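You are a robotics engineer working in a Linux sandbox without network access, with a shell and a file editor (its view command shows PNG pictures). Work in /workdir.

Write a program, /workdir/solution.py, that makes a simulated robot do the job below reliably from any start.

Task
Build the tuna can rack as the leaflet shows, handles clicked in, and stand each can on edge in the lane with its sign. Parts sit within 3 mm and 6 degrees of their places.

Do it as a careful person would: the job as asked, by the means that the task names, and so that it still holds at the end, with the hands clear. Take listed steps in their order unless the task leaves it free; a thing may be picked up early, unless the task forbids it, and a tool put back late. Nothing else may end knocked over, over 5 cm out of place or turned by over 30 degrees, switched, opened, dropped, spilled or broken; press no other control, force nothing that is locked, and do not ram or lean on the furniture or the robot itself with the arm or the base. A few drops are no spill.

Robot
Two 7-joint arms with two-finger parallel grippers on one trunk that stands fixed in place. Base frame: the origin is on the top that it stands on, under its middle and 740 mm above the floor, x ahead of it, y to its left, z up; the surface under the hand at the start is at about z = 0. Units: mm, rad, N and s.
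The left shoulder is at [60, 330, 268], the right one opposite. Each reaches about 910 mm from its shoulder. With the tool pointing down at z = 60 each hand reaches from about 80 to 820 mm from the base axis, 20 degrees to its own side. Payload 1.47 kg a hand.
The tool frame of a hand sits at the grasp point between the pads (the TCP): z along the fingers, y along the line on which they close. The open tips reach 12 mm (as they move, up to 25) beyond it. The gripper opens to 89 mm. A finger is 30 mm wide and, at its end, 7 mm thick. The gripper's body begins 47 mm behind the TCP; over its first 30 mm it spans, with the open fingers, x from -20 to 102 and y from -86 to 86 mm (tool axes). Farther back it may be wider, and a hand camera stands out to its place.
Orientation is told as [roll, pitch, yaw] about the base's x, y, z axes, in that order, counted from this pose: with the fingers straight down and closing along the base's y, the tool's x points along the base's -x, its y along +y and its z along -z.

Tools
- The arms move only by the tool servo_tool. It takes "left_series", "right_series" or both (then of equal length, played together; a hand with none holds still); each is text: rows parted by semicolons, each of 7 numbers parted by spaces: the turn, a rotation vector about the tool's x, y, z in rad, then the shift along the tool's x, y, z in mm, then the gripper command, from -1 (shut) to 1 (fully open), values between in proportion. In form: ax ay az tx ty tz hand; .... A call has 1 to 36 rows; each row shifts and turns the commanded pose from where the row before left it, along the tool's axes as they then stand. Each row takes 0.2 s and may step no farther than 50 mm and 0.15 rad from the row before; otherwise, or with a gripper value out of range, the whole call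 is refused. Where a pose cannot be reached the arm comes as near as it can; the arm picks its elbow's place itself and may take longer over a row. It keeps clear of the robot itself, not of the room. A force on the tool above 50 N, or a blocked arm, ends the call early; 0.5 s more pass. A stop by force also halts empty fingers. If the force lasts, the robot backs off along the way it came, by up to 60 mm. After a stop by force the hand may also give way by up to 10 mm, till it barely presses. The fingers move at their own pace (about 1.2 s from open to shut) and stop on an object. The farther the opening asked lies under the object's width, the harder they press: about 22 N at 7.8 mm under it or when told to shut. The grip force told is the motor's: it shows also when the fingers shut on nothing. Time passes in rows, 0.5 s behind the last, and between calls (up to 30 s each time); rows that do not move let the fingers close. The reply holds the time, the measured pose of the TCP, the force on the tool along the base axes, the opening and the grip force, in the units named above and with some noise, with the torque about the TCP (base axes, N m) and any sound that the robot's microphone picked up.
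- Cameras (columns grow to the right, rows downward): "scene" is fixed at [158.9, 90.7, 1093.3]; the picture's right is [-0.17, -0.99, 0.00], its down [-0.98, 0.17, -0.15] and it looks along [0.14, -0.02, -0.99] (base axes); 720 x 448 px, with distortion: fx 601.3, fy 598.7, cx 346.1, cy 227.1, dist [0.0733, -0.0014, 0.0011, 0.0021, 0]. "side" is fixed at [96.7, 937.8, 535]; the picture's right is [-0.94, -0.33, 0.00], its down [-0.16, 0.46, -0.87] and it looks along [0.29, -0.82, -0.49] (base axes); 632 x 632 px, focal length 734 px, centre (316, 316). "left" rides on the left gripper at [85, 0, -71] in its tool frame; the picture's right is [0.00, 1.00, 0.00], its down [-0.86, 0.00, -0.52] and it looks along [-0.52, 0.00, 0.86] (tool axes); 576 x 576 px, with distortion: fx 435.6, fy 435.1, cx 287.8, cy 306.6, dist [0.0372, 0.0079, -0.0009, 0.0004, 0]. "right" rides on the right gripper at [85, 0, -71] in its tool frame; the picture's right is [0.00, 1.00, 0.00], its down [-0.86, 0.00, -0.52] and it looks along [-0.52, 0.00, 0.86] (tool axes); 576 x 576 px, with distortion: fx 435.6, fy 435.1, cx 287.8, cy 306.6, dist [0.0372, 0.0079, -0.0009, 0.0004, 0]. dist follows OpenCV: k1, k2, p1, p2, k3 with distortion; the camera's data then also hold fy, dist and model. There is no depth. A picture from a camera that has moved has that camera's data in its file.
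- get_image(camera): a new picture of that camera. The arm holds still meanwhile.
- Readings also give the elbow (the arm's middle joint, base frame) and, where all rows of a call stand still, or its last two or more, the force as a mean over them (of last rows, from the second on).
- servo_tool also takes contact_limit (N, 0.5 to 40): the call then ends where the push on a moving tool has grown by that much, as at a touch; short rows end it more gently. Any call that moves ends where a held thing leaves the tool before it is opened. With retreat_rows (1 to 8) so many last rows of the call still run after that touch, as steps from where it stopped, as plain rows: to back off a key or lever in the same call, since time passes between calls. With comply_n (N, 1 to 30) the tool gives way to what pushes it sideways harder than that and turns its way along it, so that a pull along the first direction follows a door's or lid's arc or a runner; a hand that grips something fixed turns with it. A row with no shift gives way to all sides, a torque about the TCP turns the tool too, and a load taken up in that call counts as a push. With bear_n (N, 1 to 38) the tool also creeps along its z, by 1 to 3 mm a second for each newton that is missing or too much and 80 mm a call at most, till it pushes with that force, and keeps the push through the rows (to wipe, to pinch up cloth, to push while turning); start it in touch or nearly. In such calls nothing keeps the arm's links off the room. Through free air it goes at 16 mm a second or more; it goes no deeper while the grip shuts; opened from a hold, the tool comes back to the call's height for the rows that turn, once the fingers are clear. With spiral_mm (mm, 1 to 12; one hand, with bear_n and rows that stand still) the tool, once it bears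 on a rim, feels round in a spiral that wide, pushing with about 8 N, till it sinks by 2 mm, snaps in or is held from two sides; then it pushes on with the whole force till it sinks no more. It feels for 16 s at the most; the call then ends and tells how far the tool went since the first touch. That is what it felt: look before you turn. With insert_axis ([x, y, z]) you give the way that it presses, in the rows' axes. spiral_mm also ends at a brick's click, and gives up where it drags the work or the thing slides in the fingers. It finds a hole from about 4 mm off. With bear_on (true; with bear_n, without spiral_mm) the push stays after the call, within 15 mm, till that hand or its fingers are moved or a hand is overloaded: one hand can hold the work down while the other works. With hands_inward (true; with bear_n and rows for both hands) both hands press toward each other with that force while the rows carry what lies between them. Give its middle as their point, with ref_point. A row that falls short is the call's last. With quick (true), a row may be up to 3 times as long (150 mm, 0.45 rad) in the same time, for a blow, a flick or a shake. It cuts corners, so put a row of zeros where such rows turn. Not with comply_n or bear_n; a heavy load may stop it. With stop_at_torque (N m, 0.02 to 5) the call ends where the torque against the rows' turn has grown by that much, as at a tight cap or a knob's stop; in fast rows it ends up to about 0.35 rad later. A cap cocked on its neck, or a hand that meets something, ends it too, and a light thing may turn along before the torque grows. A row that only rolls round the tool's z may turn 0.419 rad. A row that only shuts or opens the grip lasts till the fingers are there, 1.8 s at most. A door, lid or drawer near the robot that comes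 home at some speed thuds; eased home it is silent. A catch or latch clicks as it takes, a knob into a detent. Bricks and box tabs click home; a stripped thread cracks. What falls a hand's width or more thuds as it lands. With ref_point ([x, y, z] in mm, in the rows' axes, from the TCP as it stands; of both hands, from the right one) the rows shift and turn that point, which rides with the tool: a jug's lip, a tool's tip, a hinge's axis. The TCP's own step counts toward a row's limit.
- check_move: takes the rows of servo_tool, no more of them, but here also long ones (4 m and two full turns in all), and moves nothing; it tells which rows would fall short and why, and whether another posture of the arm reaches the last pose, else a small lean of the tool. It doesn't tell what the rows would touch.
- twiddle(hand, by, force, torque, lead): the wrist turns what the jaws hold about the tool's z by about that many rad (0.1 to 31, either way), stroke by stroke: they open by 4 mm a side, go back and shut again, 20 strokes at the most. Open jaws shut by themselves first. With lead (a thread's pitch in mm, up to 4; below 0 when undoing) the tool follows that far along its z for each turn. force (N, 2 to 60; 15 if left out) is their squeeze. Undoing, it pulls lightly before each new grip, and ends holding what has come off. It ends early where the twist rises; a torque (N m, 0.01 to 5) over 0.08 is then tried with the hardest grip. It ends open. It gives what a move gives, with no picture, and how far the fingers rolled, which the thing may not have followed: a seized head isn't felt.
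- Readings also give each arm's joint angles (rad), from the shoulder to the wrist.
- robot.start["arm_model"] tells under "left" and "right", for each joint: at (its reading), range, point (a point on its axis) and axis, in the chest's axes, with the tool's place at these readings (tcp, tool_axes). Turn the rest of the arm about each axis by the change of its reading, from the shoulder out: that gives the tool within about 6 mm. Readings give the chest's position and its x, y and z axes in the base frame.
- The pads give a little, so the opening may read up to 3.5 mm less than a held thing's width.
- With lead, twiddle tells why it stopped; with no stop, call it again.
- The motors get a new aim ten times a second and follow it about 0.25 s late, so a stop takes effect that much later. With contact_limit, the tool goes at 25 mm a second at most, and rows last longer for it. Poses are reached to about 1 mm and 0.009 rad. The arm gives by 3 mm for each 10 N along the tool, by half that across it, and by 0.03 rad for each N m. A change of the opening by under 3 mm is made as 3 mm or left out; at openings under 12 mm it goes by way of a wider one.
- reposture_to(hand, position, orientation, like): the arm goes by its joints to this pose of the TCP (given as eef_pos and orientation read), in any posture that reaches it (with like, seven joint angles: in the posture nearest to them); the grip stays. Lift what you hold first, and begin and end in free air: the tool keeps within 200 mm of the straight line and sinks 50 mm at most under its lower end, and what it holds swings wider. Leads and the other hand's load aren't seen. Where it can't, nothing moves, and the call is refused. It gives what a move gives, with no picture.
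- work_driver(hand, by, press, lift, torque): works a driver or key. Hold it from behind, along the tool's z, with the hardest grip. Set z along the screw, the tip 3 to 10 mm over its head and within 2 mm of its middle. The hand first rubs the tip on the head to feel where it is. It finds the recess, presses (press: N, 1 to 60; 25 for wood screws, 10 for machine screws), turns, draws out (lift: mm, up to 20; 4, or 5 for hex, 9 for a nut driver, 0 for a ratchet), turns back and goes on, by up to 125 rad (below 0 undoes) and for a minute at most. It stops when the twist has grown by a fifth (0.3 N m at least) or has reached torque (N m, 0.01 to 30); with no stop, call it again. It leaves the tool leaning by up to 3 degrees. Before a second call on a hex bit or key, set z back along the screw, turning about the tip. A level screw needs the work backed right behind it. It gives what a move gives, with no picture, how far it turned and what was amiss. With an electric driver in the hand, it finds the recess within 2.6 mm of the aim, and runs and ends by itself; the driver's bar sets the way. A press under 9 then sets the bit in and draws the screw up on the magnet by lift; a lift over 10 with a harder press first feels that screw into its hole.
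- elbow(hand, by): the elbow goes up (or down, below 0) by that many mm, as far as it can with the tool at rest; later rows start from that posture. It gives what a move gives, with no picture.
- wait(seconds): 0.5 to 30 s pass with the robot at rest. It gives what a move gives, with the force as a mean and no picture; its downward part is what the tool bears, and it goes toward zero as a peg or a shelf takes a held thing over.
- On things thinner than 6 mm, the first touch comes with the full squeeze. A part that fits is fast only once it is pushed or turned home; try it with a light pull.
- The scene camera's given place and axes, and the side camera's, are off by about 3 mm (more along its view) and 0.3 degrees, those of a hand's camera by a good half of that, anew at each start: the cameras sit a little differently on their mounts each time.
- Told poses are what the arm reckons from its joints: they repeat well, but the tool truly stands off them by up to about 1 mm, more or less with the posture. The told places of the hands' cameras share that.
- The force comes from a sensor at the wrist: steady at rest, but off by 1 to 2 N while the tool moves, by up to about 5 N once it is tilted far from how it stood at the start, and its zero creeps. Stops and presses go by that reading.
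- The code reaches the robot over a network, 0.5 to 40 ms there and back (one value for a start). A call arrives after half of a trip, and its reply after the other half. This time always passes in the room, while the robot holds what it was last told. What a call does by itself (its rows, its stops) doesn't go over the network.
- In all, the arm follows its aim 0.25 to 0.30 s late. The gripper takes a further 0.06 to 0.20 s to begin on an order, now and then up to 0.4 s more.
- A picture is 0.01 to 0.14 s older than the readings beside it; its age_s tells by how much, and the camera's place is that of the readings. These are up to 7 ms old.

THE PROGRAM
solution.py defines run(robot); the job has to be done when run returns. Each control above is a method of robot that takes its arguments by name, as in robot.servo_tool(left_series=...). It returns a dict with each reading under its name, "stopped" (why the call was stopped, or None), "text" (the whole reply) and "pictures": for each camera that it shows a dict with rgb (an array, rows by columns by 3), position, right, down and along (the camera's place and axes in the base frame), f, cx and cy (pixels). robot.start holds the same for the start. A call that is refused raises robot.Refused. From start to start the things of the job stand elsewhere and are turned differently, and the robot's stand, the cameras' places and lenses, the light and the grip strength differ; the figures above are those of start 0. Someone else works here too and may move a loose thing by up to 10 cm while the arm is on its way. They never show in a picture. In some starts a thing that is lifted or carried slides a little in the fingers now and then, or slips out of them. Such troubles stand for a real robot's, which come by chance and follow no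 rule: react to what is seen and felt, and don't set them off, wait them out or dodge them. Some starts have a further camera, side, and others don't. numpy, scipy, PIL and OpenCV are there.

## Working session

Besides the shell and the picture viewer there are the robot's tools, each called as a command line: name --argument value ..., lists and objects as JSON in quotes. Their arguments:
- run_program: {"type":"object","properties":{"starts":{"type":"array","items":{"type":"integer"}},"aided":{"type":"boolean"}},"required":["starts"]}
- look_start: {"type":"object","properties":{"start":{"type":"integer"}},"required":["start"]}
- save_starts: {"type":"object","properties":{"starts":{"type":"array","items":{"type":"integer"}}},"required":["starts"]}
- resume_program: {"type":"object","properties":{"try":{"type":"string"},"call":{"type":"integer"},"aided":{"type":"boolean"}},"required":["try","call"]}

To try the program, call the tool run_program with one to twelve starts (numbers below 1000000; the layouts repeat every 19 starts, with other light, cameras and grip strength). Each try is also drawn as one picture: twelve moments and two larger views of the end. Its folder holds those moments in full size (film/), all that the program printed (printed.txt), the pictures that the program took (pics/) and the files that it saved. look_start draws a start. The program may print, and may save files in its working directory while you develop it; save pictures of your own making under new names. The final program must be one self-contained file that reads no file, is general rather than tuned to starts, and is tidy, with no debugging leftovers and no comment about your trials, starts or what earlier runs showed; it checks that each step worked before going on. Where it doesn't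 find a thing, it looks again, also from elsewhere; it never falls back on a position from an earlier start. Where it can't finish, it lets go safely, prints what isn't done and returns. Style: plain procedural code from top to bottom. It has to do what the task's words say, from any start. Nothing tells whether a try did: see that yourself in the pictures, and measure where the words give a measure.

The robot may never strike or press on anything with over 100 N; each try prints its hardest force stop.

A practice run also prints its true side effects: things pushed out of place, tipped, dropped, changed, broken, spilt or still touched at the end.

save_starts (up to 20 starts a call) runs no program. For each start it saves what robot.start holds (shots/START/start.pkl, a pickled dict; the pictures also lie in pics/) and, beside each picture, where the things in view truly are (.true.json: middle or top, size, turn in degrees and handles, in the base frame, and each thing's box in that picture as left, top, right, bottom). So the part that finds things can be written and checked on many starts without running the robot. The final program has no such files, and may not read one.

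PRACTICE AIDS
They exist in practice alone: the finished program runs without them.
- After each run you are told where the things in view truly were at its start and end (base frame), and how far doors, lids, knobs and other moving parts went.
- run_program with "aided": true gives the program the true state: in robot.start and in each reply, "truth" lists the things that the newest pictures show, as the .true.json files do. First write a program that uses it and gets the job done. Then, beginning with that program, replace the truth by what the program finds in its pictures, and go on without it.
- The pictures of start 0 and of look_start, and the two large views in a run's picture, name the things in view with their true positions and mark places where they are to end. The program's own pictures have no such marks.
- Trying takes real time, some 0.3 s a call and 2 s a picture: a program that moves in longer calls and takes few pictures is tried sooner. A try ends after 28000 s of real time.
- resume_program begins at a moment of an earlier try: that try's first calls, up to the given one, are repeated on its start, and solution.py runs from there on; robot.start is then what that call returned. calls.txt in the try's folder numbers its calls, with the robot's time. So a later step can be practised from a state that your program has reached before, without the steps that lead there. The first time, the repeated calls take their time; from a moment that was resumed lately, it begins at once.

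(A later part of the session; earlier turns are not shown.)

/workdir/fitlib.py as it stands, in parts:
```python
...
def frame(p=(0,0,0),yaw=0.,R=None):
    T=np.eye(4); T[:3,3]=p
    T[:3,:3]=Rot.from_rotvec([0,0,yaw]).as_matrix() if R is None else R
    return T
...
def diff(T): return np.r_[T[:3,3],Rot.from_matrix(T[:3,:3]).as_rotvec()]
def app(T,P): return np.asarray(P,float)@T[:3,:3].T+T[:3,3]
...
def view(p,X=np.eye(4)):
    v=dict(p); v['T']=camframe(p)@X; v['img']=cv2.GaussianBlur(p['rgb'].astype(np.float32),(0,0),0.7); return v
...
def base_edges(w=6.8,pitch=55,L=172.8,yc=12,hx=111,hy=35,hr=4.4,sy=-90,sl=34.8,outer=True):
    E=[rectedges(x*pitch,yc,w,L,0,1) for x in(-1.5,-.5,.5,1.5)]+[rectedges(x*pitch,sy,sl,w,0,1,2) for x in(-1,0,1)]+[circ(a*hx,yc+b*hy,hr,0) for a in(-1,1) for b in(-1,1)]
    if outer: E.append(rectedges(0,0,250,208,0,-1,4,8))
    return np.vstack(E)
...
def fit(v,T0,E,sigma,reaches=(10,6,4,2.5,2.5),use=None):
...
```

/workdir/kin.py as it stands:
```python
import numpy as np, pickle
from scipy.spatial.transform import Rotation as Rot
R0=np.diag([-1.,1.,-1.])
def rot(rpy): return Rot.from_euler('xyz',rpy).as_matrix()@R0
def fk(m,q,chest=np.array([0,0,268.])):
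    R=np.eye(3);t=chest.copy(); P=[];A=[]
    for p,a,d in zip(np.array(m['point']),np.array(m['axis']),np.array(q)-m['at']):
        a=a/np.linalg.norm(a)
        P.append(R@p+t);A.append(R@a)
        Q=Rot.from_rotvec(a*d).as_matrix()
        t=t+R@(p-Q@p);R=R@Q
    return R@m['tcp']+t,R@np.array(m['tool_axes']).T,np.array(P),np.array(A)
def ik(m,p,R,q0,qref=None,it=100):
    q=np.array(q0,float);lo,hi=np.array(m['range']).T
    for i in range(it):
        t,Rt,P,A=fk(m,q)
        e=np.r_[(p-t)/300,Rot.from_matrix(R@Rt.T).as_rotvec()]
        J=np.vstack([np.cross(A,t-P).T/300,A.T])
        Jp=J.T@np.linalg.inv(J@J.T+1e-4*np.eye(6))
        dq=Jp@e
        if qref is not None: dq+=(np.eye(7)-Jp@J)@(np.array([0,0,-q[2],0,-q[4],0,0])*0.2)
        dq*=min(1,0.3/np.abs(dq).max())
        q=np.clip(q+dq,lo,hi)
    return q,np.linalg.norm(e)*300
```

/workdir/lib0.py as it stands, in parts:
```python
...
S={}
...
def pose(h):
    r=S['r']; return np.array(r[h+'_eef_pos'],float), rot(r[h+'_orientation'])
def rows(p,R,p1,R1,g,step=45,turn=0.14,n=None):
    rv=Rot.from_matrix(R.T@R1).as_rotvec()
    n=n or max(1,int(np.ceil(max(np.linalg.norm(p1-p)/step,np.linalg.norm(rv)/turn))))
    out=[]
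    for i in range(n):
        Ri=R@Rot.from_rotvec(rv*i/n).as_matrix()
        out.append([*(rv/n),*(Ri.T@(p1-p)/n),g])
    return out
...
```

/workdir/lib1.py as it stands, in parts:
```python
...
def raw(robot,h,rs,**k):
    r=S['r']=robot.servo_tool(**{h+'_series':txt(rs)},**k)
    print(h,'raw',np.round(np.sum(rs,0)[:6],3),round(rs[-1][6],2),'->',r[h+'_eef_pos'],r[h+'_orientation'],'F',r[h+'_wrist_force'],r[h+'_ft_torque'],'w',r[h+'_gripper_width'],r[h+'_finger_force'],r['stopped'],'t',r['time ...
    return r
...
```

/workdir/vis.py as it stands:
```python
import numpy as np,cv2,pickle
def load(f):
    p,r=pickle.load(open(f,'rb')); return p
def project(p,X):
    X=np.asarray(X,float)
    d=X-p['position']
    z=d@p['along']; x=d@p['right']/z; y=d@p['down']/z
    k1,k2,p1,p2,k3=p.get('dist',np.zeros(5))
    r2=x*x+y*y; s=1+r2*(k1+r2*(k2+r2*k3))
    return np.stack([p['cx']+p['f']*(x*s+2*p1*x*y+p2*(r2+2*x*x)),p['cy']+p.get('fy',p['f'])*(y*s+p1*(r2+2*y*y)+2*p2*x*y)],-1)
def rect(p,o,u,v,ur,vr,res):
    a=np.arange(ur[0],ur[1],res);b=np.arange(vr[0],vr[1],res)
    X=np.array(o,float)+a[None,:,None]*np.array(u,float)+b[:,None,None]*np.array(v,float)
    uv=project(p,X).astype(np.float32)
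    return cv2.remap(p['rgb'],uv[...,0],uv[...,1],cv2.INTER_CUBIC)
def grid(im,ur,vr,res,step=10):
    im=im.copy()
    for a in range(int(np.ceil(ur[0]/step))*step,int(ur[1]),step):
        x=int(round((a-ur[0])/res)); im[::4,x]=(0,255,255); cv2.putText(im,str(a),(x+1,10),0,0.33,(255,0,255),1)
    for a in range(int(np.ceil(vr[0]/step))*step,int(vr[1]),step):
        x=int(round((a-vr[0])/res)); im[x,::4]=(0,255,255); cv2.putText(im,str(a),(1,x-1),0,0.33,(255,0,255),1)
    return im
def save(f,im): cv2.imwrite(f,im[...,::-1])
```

```bash
cd /workdir/runs/006_start1; grep -E "===|off|0  0 20|0 0 0 0 0 0" printed.txt | sed -E 's/stopped in row ([0-9]+).*/STOP \1/; s/ None t.*//' | cut -c1-170
```

```text
===  0 0 base [288.46 118.53  12.23] -1.5761 aim [300.1  144.17]
   off [-0.4  -0.97]
left raw [ 0  0  0  0  0 20] -1 -> [299.9, 143.9, 53.0] [0.0, 0.0, 3.14] F [0.2, -0.1, 0.4] [0.05, 0.03, 0.0] w 6.1 27.3 STOP 8
   off [-0.2  -0.27]
left raw [0 0 0 0 0 0] -1 -> [299.9, 143.9, 53.0] [0.0, 0.0, 3.14] F [0.2, 0.0, 0.2] [0.05, 0.06, 0.0] w 6.1 27.1
===  0 0.5 base [288.66 118.61  12.23] -1.5757 aim [300.3  144.25]
   off [0.1  0.85]
left raw [ 0  0  0  0  0 20] -1 -> [300.6, 144.7, 60.0] [0.002, 0.0, 3.14] F [-0.7, -0.7, 0.8] [0.02, 0.0, -0.01] w 6.1 26.8 STOP 5
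   off [0.3  0.45]
left raw [0 0 0 0 0 0] -1 -> [300.3, 145.1, 60.3] [0.004, 0.002, 3.14] F [0.5, -1.9, 0.7] [-0.04, -0.01, 0.03] w 6.1 26.4
===  0 -0.5 base [288.8  118.52  11.98] -1.5759 aim [300.44 144.16]
   off [ 0.86 -0.46]
left raw [ 0  0  0  0  0 20] -1 -> [301.1, 143.9, 60.3] [0.0, 0.002, 3.14] F [-0.4, -0.3, 0.2] [0.04, 0.01, 0.0] w 6.1 27.0 STOP 5
   off [ 0.66 -0.26]
left raw [0 0 0 0 0 0] -1 -> [301.1, 143.9, 60.3] [0.0, 0.0, 3.14] F [-0.4, -0.1, 0.5] [0.03, 0.03, 0.01] w 6.1 27.5
===  0 1 base [288.5  118.54  12.16] -1.5755 aim [300.13 144.18]
   off [0.07 1.02]
left raw [ 0  0  0  0  0 20] -1 -> [300.1, 144.3, 53.2] [0.0, 0.0, 3.14] F [0.0, -0.3, 1.0] [0.02, 0.06, -0.02] w 6.1 27.6 STOP 9
   off [-0.03  0.12]
left raw [0 0 0 0 0 0] -1 -> [300.1, 144.3, 53.2] [0.0, 0.0, 3.14] F [-0.1, -0.1, 0.8] [0.03, 0.06, 0.0] w 6.1 27.4
===  0 -1 base [288.47 118.71  12.09] -1.5753 aim [300.09 144.35]
   off [ 0.01 -1.25]
left raw [ 0  0  0  0  0 20] -1 -> [300.0, 143.9, 52.9] [0.0, 0.0, 3.14] F [0.6, 0.0, 0.8] [0.03, 0.09, -0.02] w 6.1 27.0 STOP 9
   off [-0.09 -0.45]
left raw [0 0 0 0 0 0] -1 -> [300.0, 143.9, 52.9] [0.0, 0.0, 3.14] F [0.3, 0.2, 0.6] [0.03, 0.06, -0.02] w 6.1 27.0
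===  0 1.5 base [288.48 118.79  11.97] -1.5752 aim [300.1  144.44]
   off [-0.4   1.96]
left raw [ 0  0  0  0  0 20] -1 -> [300.3, 146.1, 60.9] [0.0, 0.0, 3.14] F [0.2, -0.5, 0.3] [0.06, 0.03, 0.0] w 6.1 27.6 STOP 4
   off [0.2  1.66]
left raw [0 0 0 0 0 0] -1 -> [300.3, 146.1, 60.9] [0.0, 0.0, 3.14] F [0.2, -0.3, 0.4] [0.05, 0.03, 0.0] w 6.1 27.2
===  0.7 0 base [288.62 118.61  12.06] -1.575 aim [300.24 144.26]
   off [0.66 0.24]
left raw [ 0  0  0  0  0 20] -1 -> [301.1, 144.2, 60.1] [0.0, 0.002, 3.14] F [-0.2, 0.1, 0.6] [0.04, 0.01, 0.03] w 6.1 27.2 STOP 5
   off [ 0.86 -0.06]
left raw [0 0 0 0 0 0] -1 -> [301.1, 144.2, 60.1] [0.0, 0.002, 3.14] F [-0.5, 0.0, 0.6] [0.06, -0.01, 0.03] w 6.1 27.0
===  -0.7 0 base [288.76 118.83  12.  ] -1.5756 aim [300.39 144.47]
   off [-0.79 -0.17]
left raw [ 0  0  0  0  0 20] -1 -> [299.9, 144.3, 53.0] [0.0, 0.0, 3.14] F [0.0, -0.1, 0.9] [0.05, 0.09, 0.01] w 6.1 27.2 STOP 9
   off [-0.49 -0.17]
left raw [0 0 0 0 0 0] -1 -> [300.0, 144.3, 53.0] [0.0, 0.0, 3.14] F [0.0, 0.0, 0.5] [0.05, 0.07, -0.01] w 6.1 27.4
===  1.5 0 base [288.49 118.81  12.09] -1.5754 aim [300.12 144.46]
   off [ 1.08 -0.36]
left raw [ 0  0  0  0  0 20] -1 -> [300.9, 144.2, 59.9] [0.0, 0.002, 3.142] F [-0.5, 0.2, 0.7] [0.07, 0.02, 0.05] w 6.1 26.7 STOP 5
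   off [ 0.78 -0.26]
left raw [0 0 0 0 0 0] -1 -> [300.9, 144.1, 59.9] [0.0, 0.0, 3.142] F [-0.7, 0.1, 0.5] [0.04, 0.03, 0.03] w 6.1 26.5
===  -1.5 0 base [288.56 118.65  12.  ] -1.5753 aim [300.18 144.3 ]
   off [-1.98  0.  ]
left raw [ 0  0  0  0  0 20] -1 -> [299.1, 144.1, 59.3] [0.002, -0.002, 3.138] F [0.3, -0.5, -0.1] [0.08, 0.02, 0.0] w 6.1 27.0 STOP 6
   off [-1.08 -0.2 ]
left raw [0 0 0 0 0 0] -1 -> [299.0, 144.2, 59.3] [0.002, -0.002, 3.138] F [0.1, -0.3, -0.1] [0.06, 0.01, 0.0] w 6.1 27.1
```

```bash
cd /workdir; cat > ex4.py <<'E'
def run(robot):
    S['r']=robot.start
    pi=np.pi
    E=base_edges(7,55,173,12,111,35,4.5,-90,35)
    T0=frame([288.48,118.74,12.1],-np.pi/2-.005)
    z=[0,0,0,0,0,0,-1]
    tot=0
    for a in (.001,.002,.003,.004,-.001,-.002,-.003,0):
        raw(robot,'left',[[0,0,.03,0,0,-3,-1],z,[0,0,-.03+a-tot,0,0,3,-1],z]); tot=a
        print('   yawcmd',round(pi-a,4),S['r']['left_orientation'][2]%(2*pi))
    for dx,dy,da in [(0,1.2,0),(1.2,0,0),(1.2,-1.2,0),(-1.2,1.2,0),(0,0,.008),(1,1,-.008),(2,2,0)]:
        r=robot.get_image(camera='left'); v=view(r['pictures']['left'])
        T,_=fit(v,T0,E,[10,10,3,.01,.01,.1]); T0=T
        slot=app(T,[-27.5,12,0]); 
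        aim=slot[:2]-[0.5,1.8]
        print('=== ',dx,dy,da,'base',T[:3,3].round(2),diff(T)[5].round(4),'aim',aim.round(2))
        p,R=pose('left')
        raw(robot,'left',rows(p,R,np.r_[aim+[dx,dy],63],rot([0,0,diff(T)[5]+1.5*pi+.004+da]),-1)+[z])
        print('   off',(pose('left')[0][:2]-aim).round(2))
        r=raw(robot,'left',[z]*3,bear_n=10,spiral_mm=3)
        print('   off',(pose('left')[0][:2]-aim).round(2))
        raw(robot,'left',[z,z])
        raw(robot,'left',[[0,0,0,0,0,-(72-pose('left')[0][2])/2,-1]]*2+[z,z])
E
(cat lib0.py; sed -n '5,$p' kin.py; cat fitlib.py lib1.py ex4.py) > solution.py
```

```text
(no output)
```

resume_program --try "005_start1" --call 56

```text
start 1: the program ran to its end; ended at 182 s after 43 calls; force stops 0; side effects: cr panel3 is still touched; picture: runs/007_start1/film.png
truly, at the start (base frame, mm): can rack base middle [288.0, 117.0, 7.0], turned -90.0 degrees; lane panel middle [365.0, 510.0, 30.0], turned 0.0 degrees; lane panel middle [365.0, 465.0, 30.0], turned 0.0 degrees; lane panel middle [365.0, 420.0, 30.0], turned 0.0 degrees; lane panel middle [365.0, 375.0, 30.0], turned 0.0 degrees; cross rail middle [240.0, 430.0, 27.0], turned -90.0 degrees; cross rail middle [195.0, 430.0, 27.0], turned -90.0 degrees; brine sign middle [215.0, -200.0, 28.0], turned -90.0 degrees; brine tuna can middle [406.0, -285.0, 43.0], turned -180.0 degrees; brine tuna can middle [316.0, -115.0, 43.0], turned -180.0 degrees; oil sign middle [215.0, -285.0, 28.0], turned -90.0 degrees; oil tuna can middle [406.0, -115.0, 43.0], turned -180.0 degrees; oil tuna can middle [316.0, -200.0, 43.0], turned -180.0 degrees; chilli sign middle [215.0, -115.0, 28.0], turned -90.0 degrees; chilli tuna can middle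 [406.0, -200.0, 43.0], turned -180.0 degrees; chilli tuna can middle [316.0, -285.0, 43.0], turned -180.0 degrees
truly, at the end (base frame, mm): can rack base middle [291.0, 116.0, 7.0], turned -89.0 degrees; lane panel middle [365.0, 510.0, 30.0], turned 0.0 degrees; lane panel middle [365.0, 465.0, 30.0], turned 0.0 degrees; lane panel middle [365.0, 420.0, 30.0], turned 0.0 degrees; lane panel middle [307.0, 146.0, 42.0], turned -1.0 degrees; cross rail middle [240.0, 430.0, 27.0], turned -90.0 degrees; cross rail middle [195.0, 430.0, 27.0], turned -90.0 degrees; brine sign middle [215.0, -200.0, 28.0], turned -90.0 degrees; brine tuna can middle [406.0, -285.0, 43.0], turned -180.0 degrees; brine tuna can middle [316.0, -115.0, 43.0], turned -180.0 degrees; oil sign middle [215.0, -285.0, 28.0], turned -90.0 degrees; oil tuna can middle [406.0, -115.0, 43.0], turned -180.0 degrees; oil tuna can middle [316.0, -200.0, 43.0], turned -180.0 degrees; chilli sign middle [215.0, -115.0, 28.0], turned -90.0 degrees; chilli tuna can middle [406.0, -200.0, 43.0], turned -180.0 degrees; chilli tuna can middle [316.0, -285.0, 43.0], turned -180.0 degrees
, 53.0] [-0.007, 0.0, -3.124] F [2.9, 3.6, 6.0] [0.14, 0.13, -0.18] w 6.1 27.4 None t 138.0 [ 31.6  -9.6   6.5 161.4   1.7  28.4  37.5] [('the left tool went since the first touch', [1.3, -3.9, 0.0])]
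   off [ 1.86 -4.71]
left raw [0 0 0 0 0 0] -1 -> [303.8, 142.1, 53.0] [-0.007, 0.0, -3.124] F [2.3, 3.3, 5.6] [0.08, 0.05, -0.11] w 6.1 27.9 None t 138.9 [ 31.6  -9.6   6.5 161.4   1.7  28.4  37.5] []
left raw [  0.   0.   0.   0.   0. -19.] -1 -> [302.0, 142.7, 70.7] [-0.001, -0.009, -3.133] F [0.2, -0.2, -0.1] [0.03, 0.04, -0.01] w 6.1 27.2 None t 140.3 [ 32.  -13.6   6.1 161.    3.   33.   35.9] []
===  1 1 -0.008 base [290.21 119.86  11.32] -1.5958 aim [302.39 145.24]
left raw [-0.001  0.009  0.038  1.489 -3.52   7.69 ] -1 -> [303.3, 146.5, 63.0] [-0.005, 0.005, 3.112] F [0.4, -0.2, -0.2] [0.04, 0.05, -0.01] w 6.1 26.8 None t 141.4 [ 31.7 -12.6   6.  162.    1.8  30.4  34.3] []
   off [0.91 1.26]
left raw [0 0 0 0 0 0] -1 -> [305.4, 142.8, 61.0] [0.005, 0.007, 3.124] F [2.1, 0.3, 8.1] [0.1, 0.21, -0.18] w 6.1 27.9 None t 158.6 [ 31.1 -11.6   6.7 161.6   2.9  29.4  34.2] [('the left tool went since the first touch', [1.0, -2.8, 0.0])]
   off [ 3.01 -2.44]
left raw [0 0 0 0 0 0] -1 -> [305.3, 142.8, 61.0] [0.005, 0.007, 3.126] F [2.3, 0.0, 7.7] [0.08, 0.16, -0.12] w 6.1 27.5 None t 159.5 [ 31.1 -11.6   6.8 161.6   2.9  29.4  34.3] []
left raw [  0.   0.   0.   0.   0. -11.] -1 -> [302.9, 143.4, 68.6] [-0.002, 0.002, 3.116] F [0.3, -0.3, -0.2] [0.05, 0.04, 0.0] w 6.1 27.5 None t 160.9 [ 31.2 -13.4   6.9 161.5   2.8  31.9  34.1] []
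===  2 2 0 base [290.73 119.33  11.51] -1.5911 aim [302.79 144.77]
left raw [-0.002 -0.002 -0.009  1.792 -3.41   5.61 ] -1 -> [305.1, 147.0, 62.3] [0.005, 0.004, 3.124] F [0.3, -0.1, -0.1] [0.02, 0.02, 0.01] w 6.1 27.5 None t 162.0 [ 30.9 -12.4   6.4 162.1   2.9  29.9  33.7] []
   off [2.31 2.23]
left raw [0 0 0 0 0 0] -1 -> [307.9, 144.8, 61.1] [0.002, 0.007, 3.112] F [-0.5, 0.0, 7.2] [0.05, 0.17, 0.17] w 6.1 27.3 None t 179.2 [ 30.  -11.4   7.4 161.4   2.7  29.5  33.3] [('the left tool went since the first touch', [2.6, -1.7, 0.0])]
   off [5.11 0.03]
left raw [0 0 0 0 0 0] -1 -> [307.9, 144.8, 61.1] [0.002, 0.007, 3.112] F [-0.3, 0.0, 7.1] [0.05, 0.2, 0.15] w 6.1 26.9 None t 180.1 [ 30.  -11.4   7.4 161.4   2.7  29.5  33.3] []
left raw [  0.    0.    0.    0.    0.  -10.9] -1 -> [306.7, 145.9, 68.8] [0.002, 0.007, 3.124] F [0.5, -0.2, 0.0] [0.04, 0.06, 0.0] w 6.1 27.2 None t 181.5 [ 30.1 -13.3   7.4 161.4   2.9  31.5  33.8] []
```

```bash
cd /workdir/runs/007_start1; grep -vE "^left raw \[ *0\. +0\. +0\. +0\. +0\. +-" printed.txt | sed -E 's/\[ *[0-9.]+ +-[0-9.]+ +[-0-9.]+ +1[0-9.]+ .* [0-9.]+\] \[/[/' | cut -c1-420
```

```text
left raw [0.    0.    0.001 0.    0.    0.   ] -1 -> [300.2, 144.0, 70.3] [0.0, 0.002, 3.138] F [0.1, -0.2, -0.2] [0.05, 0.03, 0.01] w 6.1 27.3 None t 49.2 []
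   yawcmd 3.1406 3.138
left raw [0.    0.    0.001 0.    0.    0.   ] -1 -> [300.0, 144.1, 70.1] [0.0, 0.002, 3.138] F [0.0, -0.4, 0.1] [0.07, 0.01, 0.0] w 6.1 26.5 None t 50.6 []
   yawcmd 3.1396 3.138
left raw [0.    0.    0.001 0.    0.    0.   ] -1 -> [299.8, 144.1, 70.0] [0.0, 0.002, 3.136] F [0.1, -0.3, -0.3] [0.06, 0.02, 0.0] w 6.1 27.6 None t 52.0 []
   yawcmd 3.1386 3.136
left raw [0.    0.    0.001 0.    0.    0.   ] -1 -> [299.7, 144.2, 69.9] [0.0, 0.002, 3.138] F [0.3, 0.0, -0.3] [0.01, 0.06, 0.0] w 6.1 27.3 None t 53.4 []
   yawcmd 3.1376 3.138
left raw [ 0.     0.    -0.005  0.     0.     0.   ] -1 -> [299.4, 144.4, 69.3] [0.0, 0.002, -3.14] F [0.2, -0.3, -0.5] [0.06, 0.04, 0.0] w 6.1 27.4 None t 54.8 [ 35.5 -14.3   2.5 162.1   1.1  32.1  37. ] []
   yawcmd 3.1426 3.143185307179586
left raw [ 0.     0.    -0.001  0.     0.     0.   ] -1 -> [299.8, 144.6, 69.7] [0.0, 0.002, -3.14] F [0.2, -0.3, -0.1] [0.05, 0.04, 0.0] w 6.1 27.2 None t 56.1 []
   yawcmd 3.1436 3.143185307179586
left raw [ 0.     0.    -0.001  0.     0.     0.   ] -1 -> [299.6, 144.8, 69.5] [0.0, 0.002, -3.14] F [0.2, -0.3, -0.1] [0.05, 0.04, 0.01] w 6.1 26.8 None t 57.5 []
   yawcmd 3.1446 3.143185307179586
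left raw [0.    0.    0.003 0.    0.    0.   ] -1 -> [299.8, 144.2, 69.6] [0.0, 0.0, -3.142] F [0.3, -0.2, -0.3] [0.04, 0.05, 0.01] w 6.1 27.3 None t 58.9 []
   yawcmd 3.1416 3.1411853071795863
===  0 1.2 0 base [288.57 118.53  12.1 ] -1.5762 aim [300.21 144.17]
left raw [ 0.     0.     0.001  0.414 -1.168  6.6  ] -1 -> [300.5, 145.4, 63.5] [0.0, 0.0, -3.142] F [0.2, -0.2, -0.2] [0.04, 0.04, 0.0] w 6.1 26.9 None t 60.0 []
   off [0.29 1.23]
left raw [0 0 0 0 0 0] -1 -> [300.1, 145.0, 53.0] [0.01, -0.002, 3.138] F [0.2, -0.5, 0.8] [0.01, 0.02, 0.03] w 6.1 27.3 stopped in row 3 (left hand): it sank and bears again, or is held from two sides; the commanded pose is now the measured one t 63.5 [('the left tool went since the first touch', [-0.2, 0.3, -5.8]), ('stopped in row 3 (left hand)', 'it sank and bears again, or is held from two sides; the commanded p
   off [-0.11  0.83]
left raw [0 0 0 0 0 0] -1 -> [300.2, 145.0, 53.0] [0.01, -0.002, 3.138] F [0.0, -0.3, 0.6] [0.06, 0.04, 0.03] w 6.1 27.5 None t 64.5 []
===  1.2 0 0 base [288.56 118.67  11.99] -1.5762 aim [300.21 144.31]
left raw [ 0.01   0.002 -0.002  1.729  1.099  8.908] -1 -> [301.9, 143.8, 63.1] [-0.001, 0.002, 3.138] F [0.1, -0.2, -0.1] [0.03, 0.04, 0.0] w 6.1 27.3 None t 66.9 []
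   off [ 1.69 -0.51]
left raw [0 0 0 0 0 0] -1 -> [303.6, 146.4, 57.2] [-0.003, 0.037, 3.136] F [-4.5, -2.6, 7.8] [-0.02, -0.03, -0.07] w 6.1 27.6 None t 84.1 [('the left tool went since the first touch', [1.3, 2.7, -3.3])]
   off [3.39 2.09]
left raw [0 0 0 0 0 0] -1 -> [304.0, 146.4, 57.2] [-0.003, 0.037, 3.135] F [-4.1, -2.8, 8.1] [-0.04, -0.07, -0.06] w 6.1 27.3 None t 85.0 []
===  1.2 -1.2 0 base [290.16 121.92  12.31] -1.5789 aim [301.88 147.53]
left raw [-0.011 -0.031 -0.002 -0.37   2.033  5.269] -1 -> [303.6, 146.1, 63.1] [0.0, 0.001, 3.135] F [0.1, -0.2, 0.0] [0.04, 0.01, -0.01] w 6.1 26.9 None t 87.5 []
   off [ 1.72 -1.43]
left raw [0 0 0 0 0 0] -1 -> [300.7, 144.8, 53.1] [0.014, 0.005, 3.135] F [0.2, -0.2, 0.7] [-0.02, 0.0, -0.03] w 6.1 27.4 stopped in row 3 (left hand): it sank and bears again, or is held from two sides; the commanded pose is now the measured one t 95.2 [('the left tool went since the first touch', [-3.3, -0.9, -8.0]), ('stopped in row 3 (left hand)', 'it sank and bears again, or is held from two sides; the commanded
   off [-1.18 -2.73]
left raw [0 0 0 0 0 0] -1 -> [300.8, 144.8, 53.1] [0.014, 0.005, 3.136] F [0.2, -0.2, 0.7] [0.01, 0.04, -0.01] w 6.1 27.0 None t 96.2 []
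===  -1.2 1.2 0 base [289.24 118.86  12.04] -1.58 aim [300.99 144.45]
left raw [ 0.014 -0.005 -0.    -0.66  -0.773  8.887] -1 -> [299.8, 146.0, 62.5] [0.002, -0.003, 3.135] F [0.4, -0.3, -0.3] [0.05, 0.05, 0.0] w 6.1 27.7 None t 98.6 []
   off [-1.19  1.55]
left raw [0 0 0 0 0 0] -1 -> [303.3, 146.1, 53.1] [-0.007, -0.002, -3.138] F [-3.7, 2.8, 8.9] [0.15, 0.05, -0.11] w 6.1 27.6 None t 116.6 [('the left tool went since the first touch', [2.8, 0.7, -0.1])]
   off [2.31 1.65]
left raw [0 0 0 0 0 0] -1 -> [303.3, 146.1, 53.1] [-0.007, -0.002, -3.14] F [-3.3, 2.5, 8.7] [0.13, 0.08, -0.12] w 6.1 27.0 None t 117.5 []
===  0 0 0.008 base [290.62 121.27  12.27] -1.5753 aim [302.24 146.91]
left raw [ 0.    -0.003 -0.014 -1.381 -0.502  7.196] -1 -> [302.4, 146.1, 62.7] [-0.002, -0.009, -3.131] F [0.2, -0.2, 0.1] [0.03, 0.02, 0.01] w 6.1 26.9 None t 120.0 []
   off [ 0.16 -0.81]
left raw [0 0 0 0 0 0] -1 -> [304.1, 142.2, 53.0] [-0.007, 0.0, -3.124] F [2.9, 3.6, 6.0] [0.14, 0.13, -0.18] w 6.1 27.4 None t 138.0 [('the left tool went since the first touch', [1.3, -3.9, 0.0])]
   off [ 1.86 -4.71]
left raw [0 0 0 0 0 0] -1 -> [303.8, 142.1, 53.0] [-0.007, 0.0, -3.124] F [2.3, 3.3, 5.6] [0.08, 0.05, -0.11] w 6.1 27.9 None t 138.9 []
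===  1 1 -0.008 base [290.21 119.86  11.32] -1.5958 aim [302.39 145.24]
left raw [-0.001  0.009  0.038  1.489 -3.52   7.69 ] -1 -> [303.3, 146.5, 63.0] [-0.005, 0.005, 3.112] F [0.4, -0.2, -0.2] [0.04, 0.05, -0.01] w 6.1 26.8 None t 141.4 []
   off [0.91 1.26]
left raw [0 0 0 0 0 0] -1 -> [305.4, 142.8, 61.0] [0.005, 0.007, 3.124] F [2.1, 0.3, 8.1] [0.1, 0.21, -0.18] w 6.1 27.9 None t 158.6 [('the left tool went since the first touch', [1.0, -2.8, 0.0])]
   off [ 3.01 -2.44]
left raw [0 0 0 0 0 0] -1 -> [305.3, 142.8, 61.0] [0.005, 0.007, 3.126] F [2.3, 0.0, 7.7] [0.08, 0.16, -0.12] w 6.1 27.5 None t 159.5 []
===  2 2 0 base [290.73 119.33  11.51] -1.5911 aim [302.79 144.77]
left raw [-0.002 -0.002 -0.009  1.792 -3.41   5.61 ] -1 -> [305.1, 147.0, 62.3] [0.005, 0.004, 3.124] F [0.3, -0.1, -0.1] [0.02, 0.02, 0.01] w 6.1 27.5 None t 162.0 []
   off [2.31 2.23]
left raw [0 0 0 0 0 0] -1 -> [307.9, 144.8, 61.1] [0.002, 0.007, 3.112] F [-0.5, 0.0, 7.2] [0.05, 0.17, 0.17] w 6.1 27.3 None t 179.2 [('the left tool went since the first touch', [2.6, -1.7, 0.0])]
   off [5.11 0.03]
left raw [0 0 0 0 0 0] -1 -> [307.9, 144.8, 61.1] [0.002, 0.007, 3.112] F [-0.3, 0.0, 7.1] [0.05, 0.2, 0.15] w 6.1 26.9 None t 180.1 []
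```

```bash
cd /workdir; python3 - <<'E'
from vis import *
out=[]
def add(f,o,u,v,ur,vr,res=0.2):
    im=grid(rect(load(f),o,u,v,ur,vr,res),ur,vr,res); out.append(im)
add('runs/004_start1/f89.pkl',[365,300,0],[1,0,0],[0,0,-1],(-130,110),(-80,5))
add('runs/003_start1/tray1.pkl',[365,300,17],[1,0,0],[0,-1,0],(-130,110),(-40,40))
add('runs/003_start1/leaf5.pkl',[365,300,17],[1,0,0],[0,-1,0],(-130,110),(-4,4))
save('tmp/a.png',np.vstack(out))
E
```

```text
(no output)
```

View /workdir/tmp/a.png

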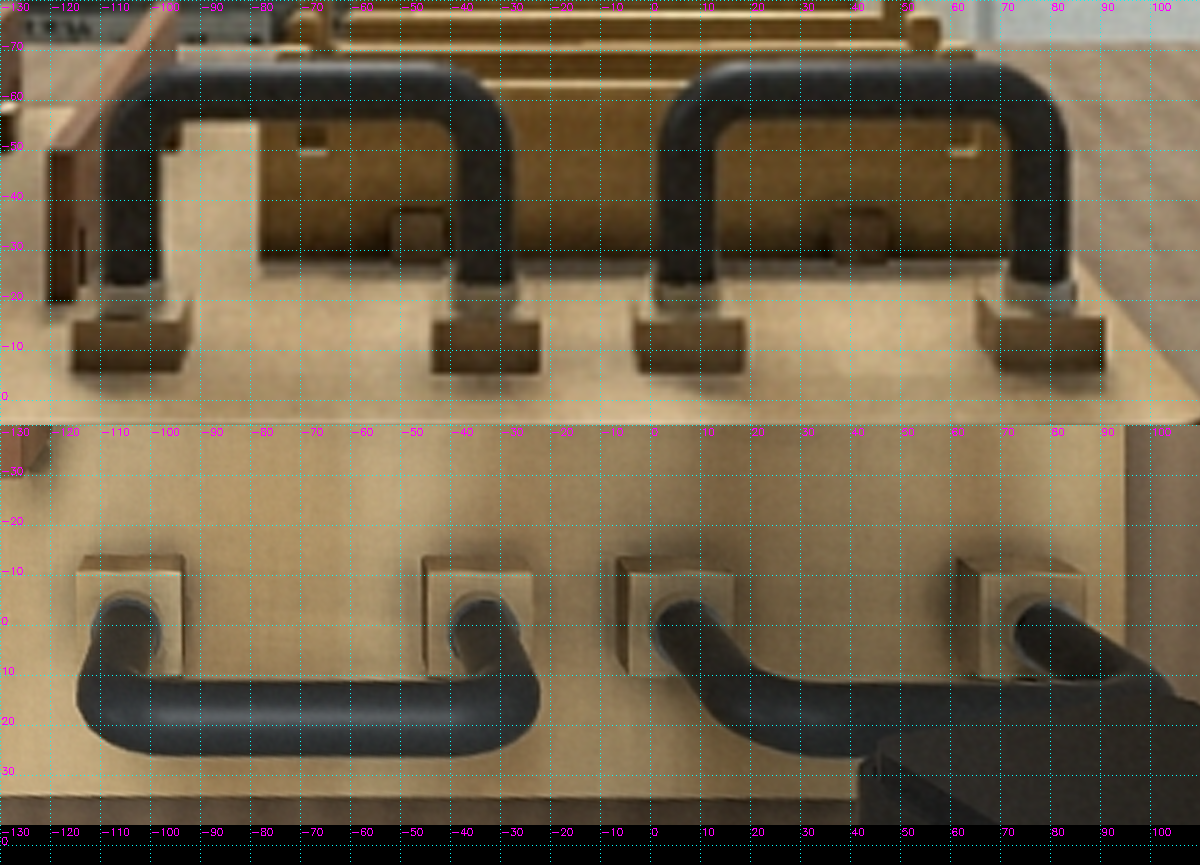

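```bash
cd /workdir; ls; cat lib0.py; cat lib1.py; cat kin.py
```

```text
ex1.py
ex2.py
ex3.py
ex4.py
fitlib.py
kin.py
lib0.py
lib1.py
mont.py
pics
runs
shots
solution.py
start0
tmp
vis.py
import numpy as np, cv2, time, pickle
from scipy.spatial.transform import Rotation as Rot
R0=np.diag([-1.,1.,-1.])
S={}
def rot(rpy): return Rot.from_euler('xyz',rpy).as_matrix()@R0
def pose(h):
    r=S['r']; return np.array(r[h+'_eef_pos'],float), rot(r[h+'_orientation'])
def rows(p,R,p1,R1,g,step=45,turn=0.14,n=None):
    rv=Rot.from_matrix(R.T@R1).as_rotvec()
    n=n or max(1,int(np.ceil(max(np.linalg.norm(p1-p)/step,np.linalg.norm(rv)/turn))))
    out=[]
    for i in range(n):
        Ri=R@Rot.from_rotvec(rv*i/n).as_matrix()
        out.append([*(rv/n),*(Ri.T@(p1-p)/n),g])
    return out
def txt(rs): return '; '.join(' '.join(f'{v:.5f}' for v in r) for r in rs)
def go(robot,h,p1,rpy,g=1,**k):
    p,R=pose(h)
    R1=rot(rpy) if np.size(rpy)==3 else rpy
    kk={a:k.pop(a) for a in ('step','turn','n') if a in k}
    rs=rows(p,R,np.array(p1,float),R1,g,**kk)
    for i in range(0,len(rs),36):
        t=time.time()
        S['r']=robot.servo_tool(**{h+'_series':txt(rs[i:i+36])},**k)
    r=S['r']
    print(h,'go',np.round(p1,1),'->',r[h+'_eef_pos'],r[h+'_orientation'],'F',r[h+'_wrist_force'],'w',r[h+'_gripper_width'],r[h+'_finger_force'],r['stopped'],'t',r['time_s'],'J',r[h+'_joint angles'],list(r.get('pictures',{})),round(time.time()-t,2))
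    return r
def pic(robot,c,name):
    r=robot.get_image(camera=c)
    p=r['pictures'][c]
    pickle.dump((p,{k:v for k,v in r.items() if k!='pictures'}),open(name+'.pkl','wb'))
    cv2.imwrite(name+'.png',p['rgb'][...,::-1])
    return r
def rp(robot,h,p,rpy,q0=None):
    m=ARM[h]
    sg=1 if h=='right' else -1
    az=np.arctan2(p[1]+330*sg,p[0]-60)
    j7=-sg*((rpy[2]-az)%(2*np.pi)-np.pi)
    q,e=ik(m,np.array(p,float),rot(rpy),q0 or [sg*az,-0.3,0,2.5,0,1,j7],None if q0 else 1)
    t=time.time()
    try:
        r=S['r']=robot.reposture_to(hand=h,position=list(map(float,p)),orientation=list(map(float,rpy)),like=[float(x) for x in q])
    except robot.Refused as ex:
        print('REFUSED',p,rpy,q.round(2),e,ex); return
    print(h,'rp',p,np.round(rpy,3),'->',r[h+'_eef_pos'],r[h+'_orientation'],r['stopped'],'t',r['time_s'],'J',r[h+'_joint angles'],round(time.time()-t,2))
    return r
def raw(robot,h,rs,**k):
    r=S['r']=robot.servo_tool(**{h+'_series':txt(rs)},**k)
    print(h,'raw',np.round(np.sum(rs,0)[:6],3),round(rs[-1][6],2),'->',r[h+'_eef_pos'],r[h+'_orientation'],'F',r[h+'_wrist_force'],r[h+'_ft_torque'],'w',r[h+'_gripper_width'],r[h+'_finger_force'],r['stopped'],'t',r['time_s'],np.degrees(r[h+'_joint angles']).round(1),[ (a,b) for a,b in r.items() if a not in KN and not a.startswith(('left','right'))])
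    return r
KN={'stopped','text','time_s','chest position','chest axes','truth','pictures'}
np.set_printoptions(suppress=True,linewidth=200)
def G(w): return w/44.5-1
ARM={'left': {'at': [-0.60685, -0.27384, -0.30857, 2.16334, -0.08639, 1.23936, 2.26491], 'range': [[-3.05433, 3.05433], [-2.02458, 2.05949], [-3.05433, 3.05433], [-0.05236, 3.15905], [-3.05433, 3.05433], [-1.65806, 3.10669], [-3.05433, 3.05433]], 'point': [[60.0, 330.0, 0.0], [60.0, 330.0, 0.0], [-5.1, 284.8, 282.1], [25.4, 325.4, 295.6], [243.6, 597.9, 257.8], [243.6, 597.9, 257.8], [292.3, 656.4, 160.9]], 'axis': [[0.0, 0.0, -1.0], [-0.5702, 0.8215, 0.0], [0.2222, 0.1542, -0.9627], [-0.7835, 0.616, -0.0822], [-0.6055, -0.727, 0.3238], [-0.7685, 0.6399, -0.0004], [-0.0015, -0.0011, 1.0]], 'slides': [False, False, False, False, False, False, False], 'tcp': [292.6, 656.5, 11.1], 'tool_axes': [[-1.0, 0.0001, -0.0015], [0.0001, 1.0, 0.0011], [0.0015, 0.0011, -1.0]]}, 'right': {'at': [0.47316, -0.01484, 0.09634, 1.96594, 0.00175, 1.18857, -2.57331], 'range': [[-3.05433, 3.05433], [-2.02458, 2.05949], [-3.05433, 3.05433], [-0.05236, 3.15905], [-3.05433, 3.05433], [-1.65806, 3.10669], [-3.05433, 3.05433]], 'point': [[60.0, -330.0, 0.0], [60.0, -330.0, 0.0], [56.1, -332.0, 293.0], [100.4, -303.7, 293.8], [392.4, -116.7, 238.5], [392.4, -116.7, 238.5], [456.6, -75.7, 141.7]], 'axis': [[0.0, 0.0, 1.0], [-0.4557, 0.8902, 0.0], [-0.0132, -0.0067, 0.9999], [-0.5392, 0.8422, -0.0014], [0.7822, 0.5002, -0.3714], [-0.5387, 0.8425, 0.0001], [0.0014, 0.001, -1.0]], 'slides': [False, False, False, False, False, False, False], 'tcp': [456.8, -75.5, -8.1], 'tool_axes': [[-1.0, -0.0006, -0.0014], [-0.0006, 1.0, 0.001], [0.0014, 0.001, -1.0]]}}
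import numpy as np, pickle
from scipy.spatial.transform import Rotation as Rot
R0=np.diag([-1.,1.,-1.])
def rot(rpy): return Rot.from_euler('xyz',rpy).as_matrix()@R0
def fk(m,q,chest=np.array([0,0,268.])):
    R=np.eye(3);t=chest.copy(); P=[];A=[]
    for p,a,d in zip(np.array(m['point']),np.array(m['axis']),np.array(q)-m['at']):
        a=a/np.linalg.norm(a)
        P.append(R@p+t);A.append(R@a)
        Q=Rot.from_rotvec(a*d).as_matrix()
        t=t+R@(p-Q@p);R=R@Q
    return R@m['tcp']+t,R@np.array(m['tool_axes']).T,np.array(P),np.array(A)
def ik(m,p,R,q0,qref=None,it=100):
    q=np.array(q0,float);lo,hi=np.array(m['range']).T
    for i in range(it):
        t,Rt,P,A=fk(m,q)
        e=np.r_[(p-t)/300,Rot.from_matrix(R@Rt.T).as_rotvec()]
        J=np.vstack([np.cross(A,t-P).T/300,A.T])
        Jp=J.T@np.linalg.inv(J@J.T+1e-4*np.eye(6))
        dq=Jp@e
        if qref is not None: dq+=(np.eye(7)-Jp@J)@(np.array([0,0,-q[2],0,-q[4],0,0])*0.2)
        dq*=min(1,0.3/np.abs(dq).max())
        q=np.clip(q+dq,lo,hi)
    return q,np.linalg.norm(e)*300
```

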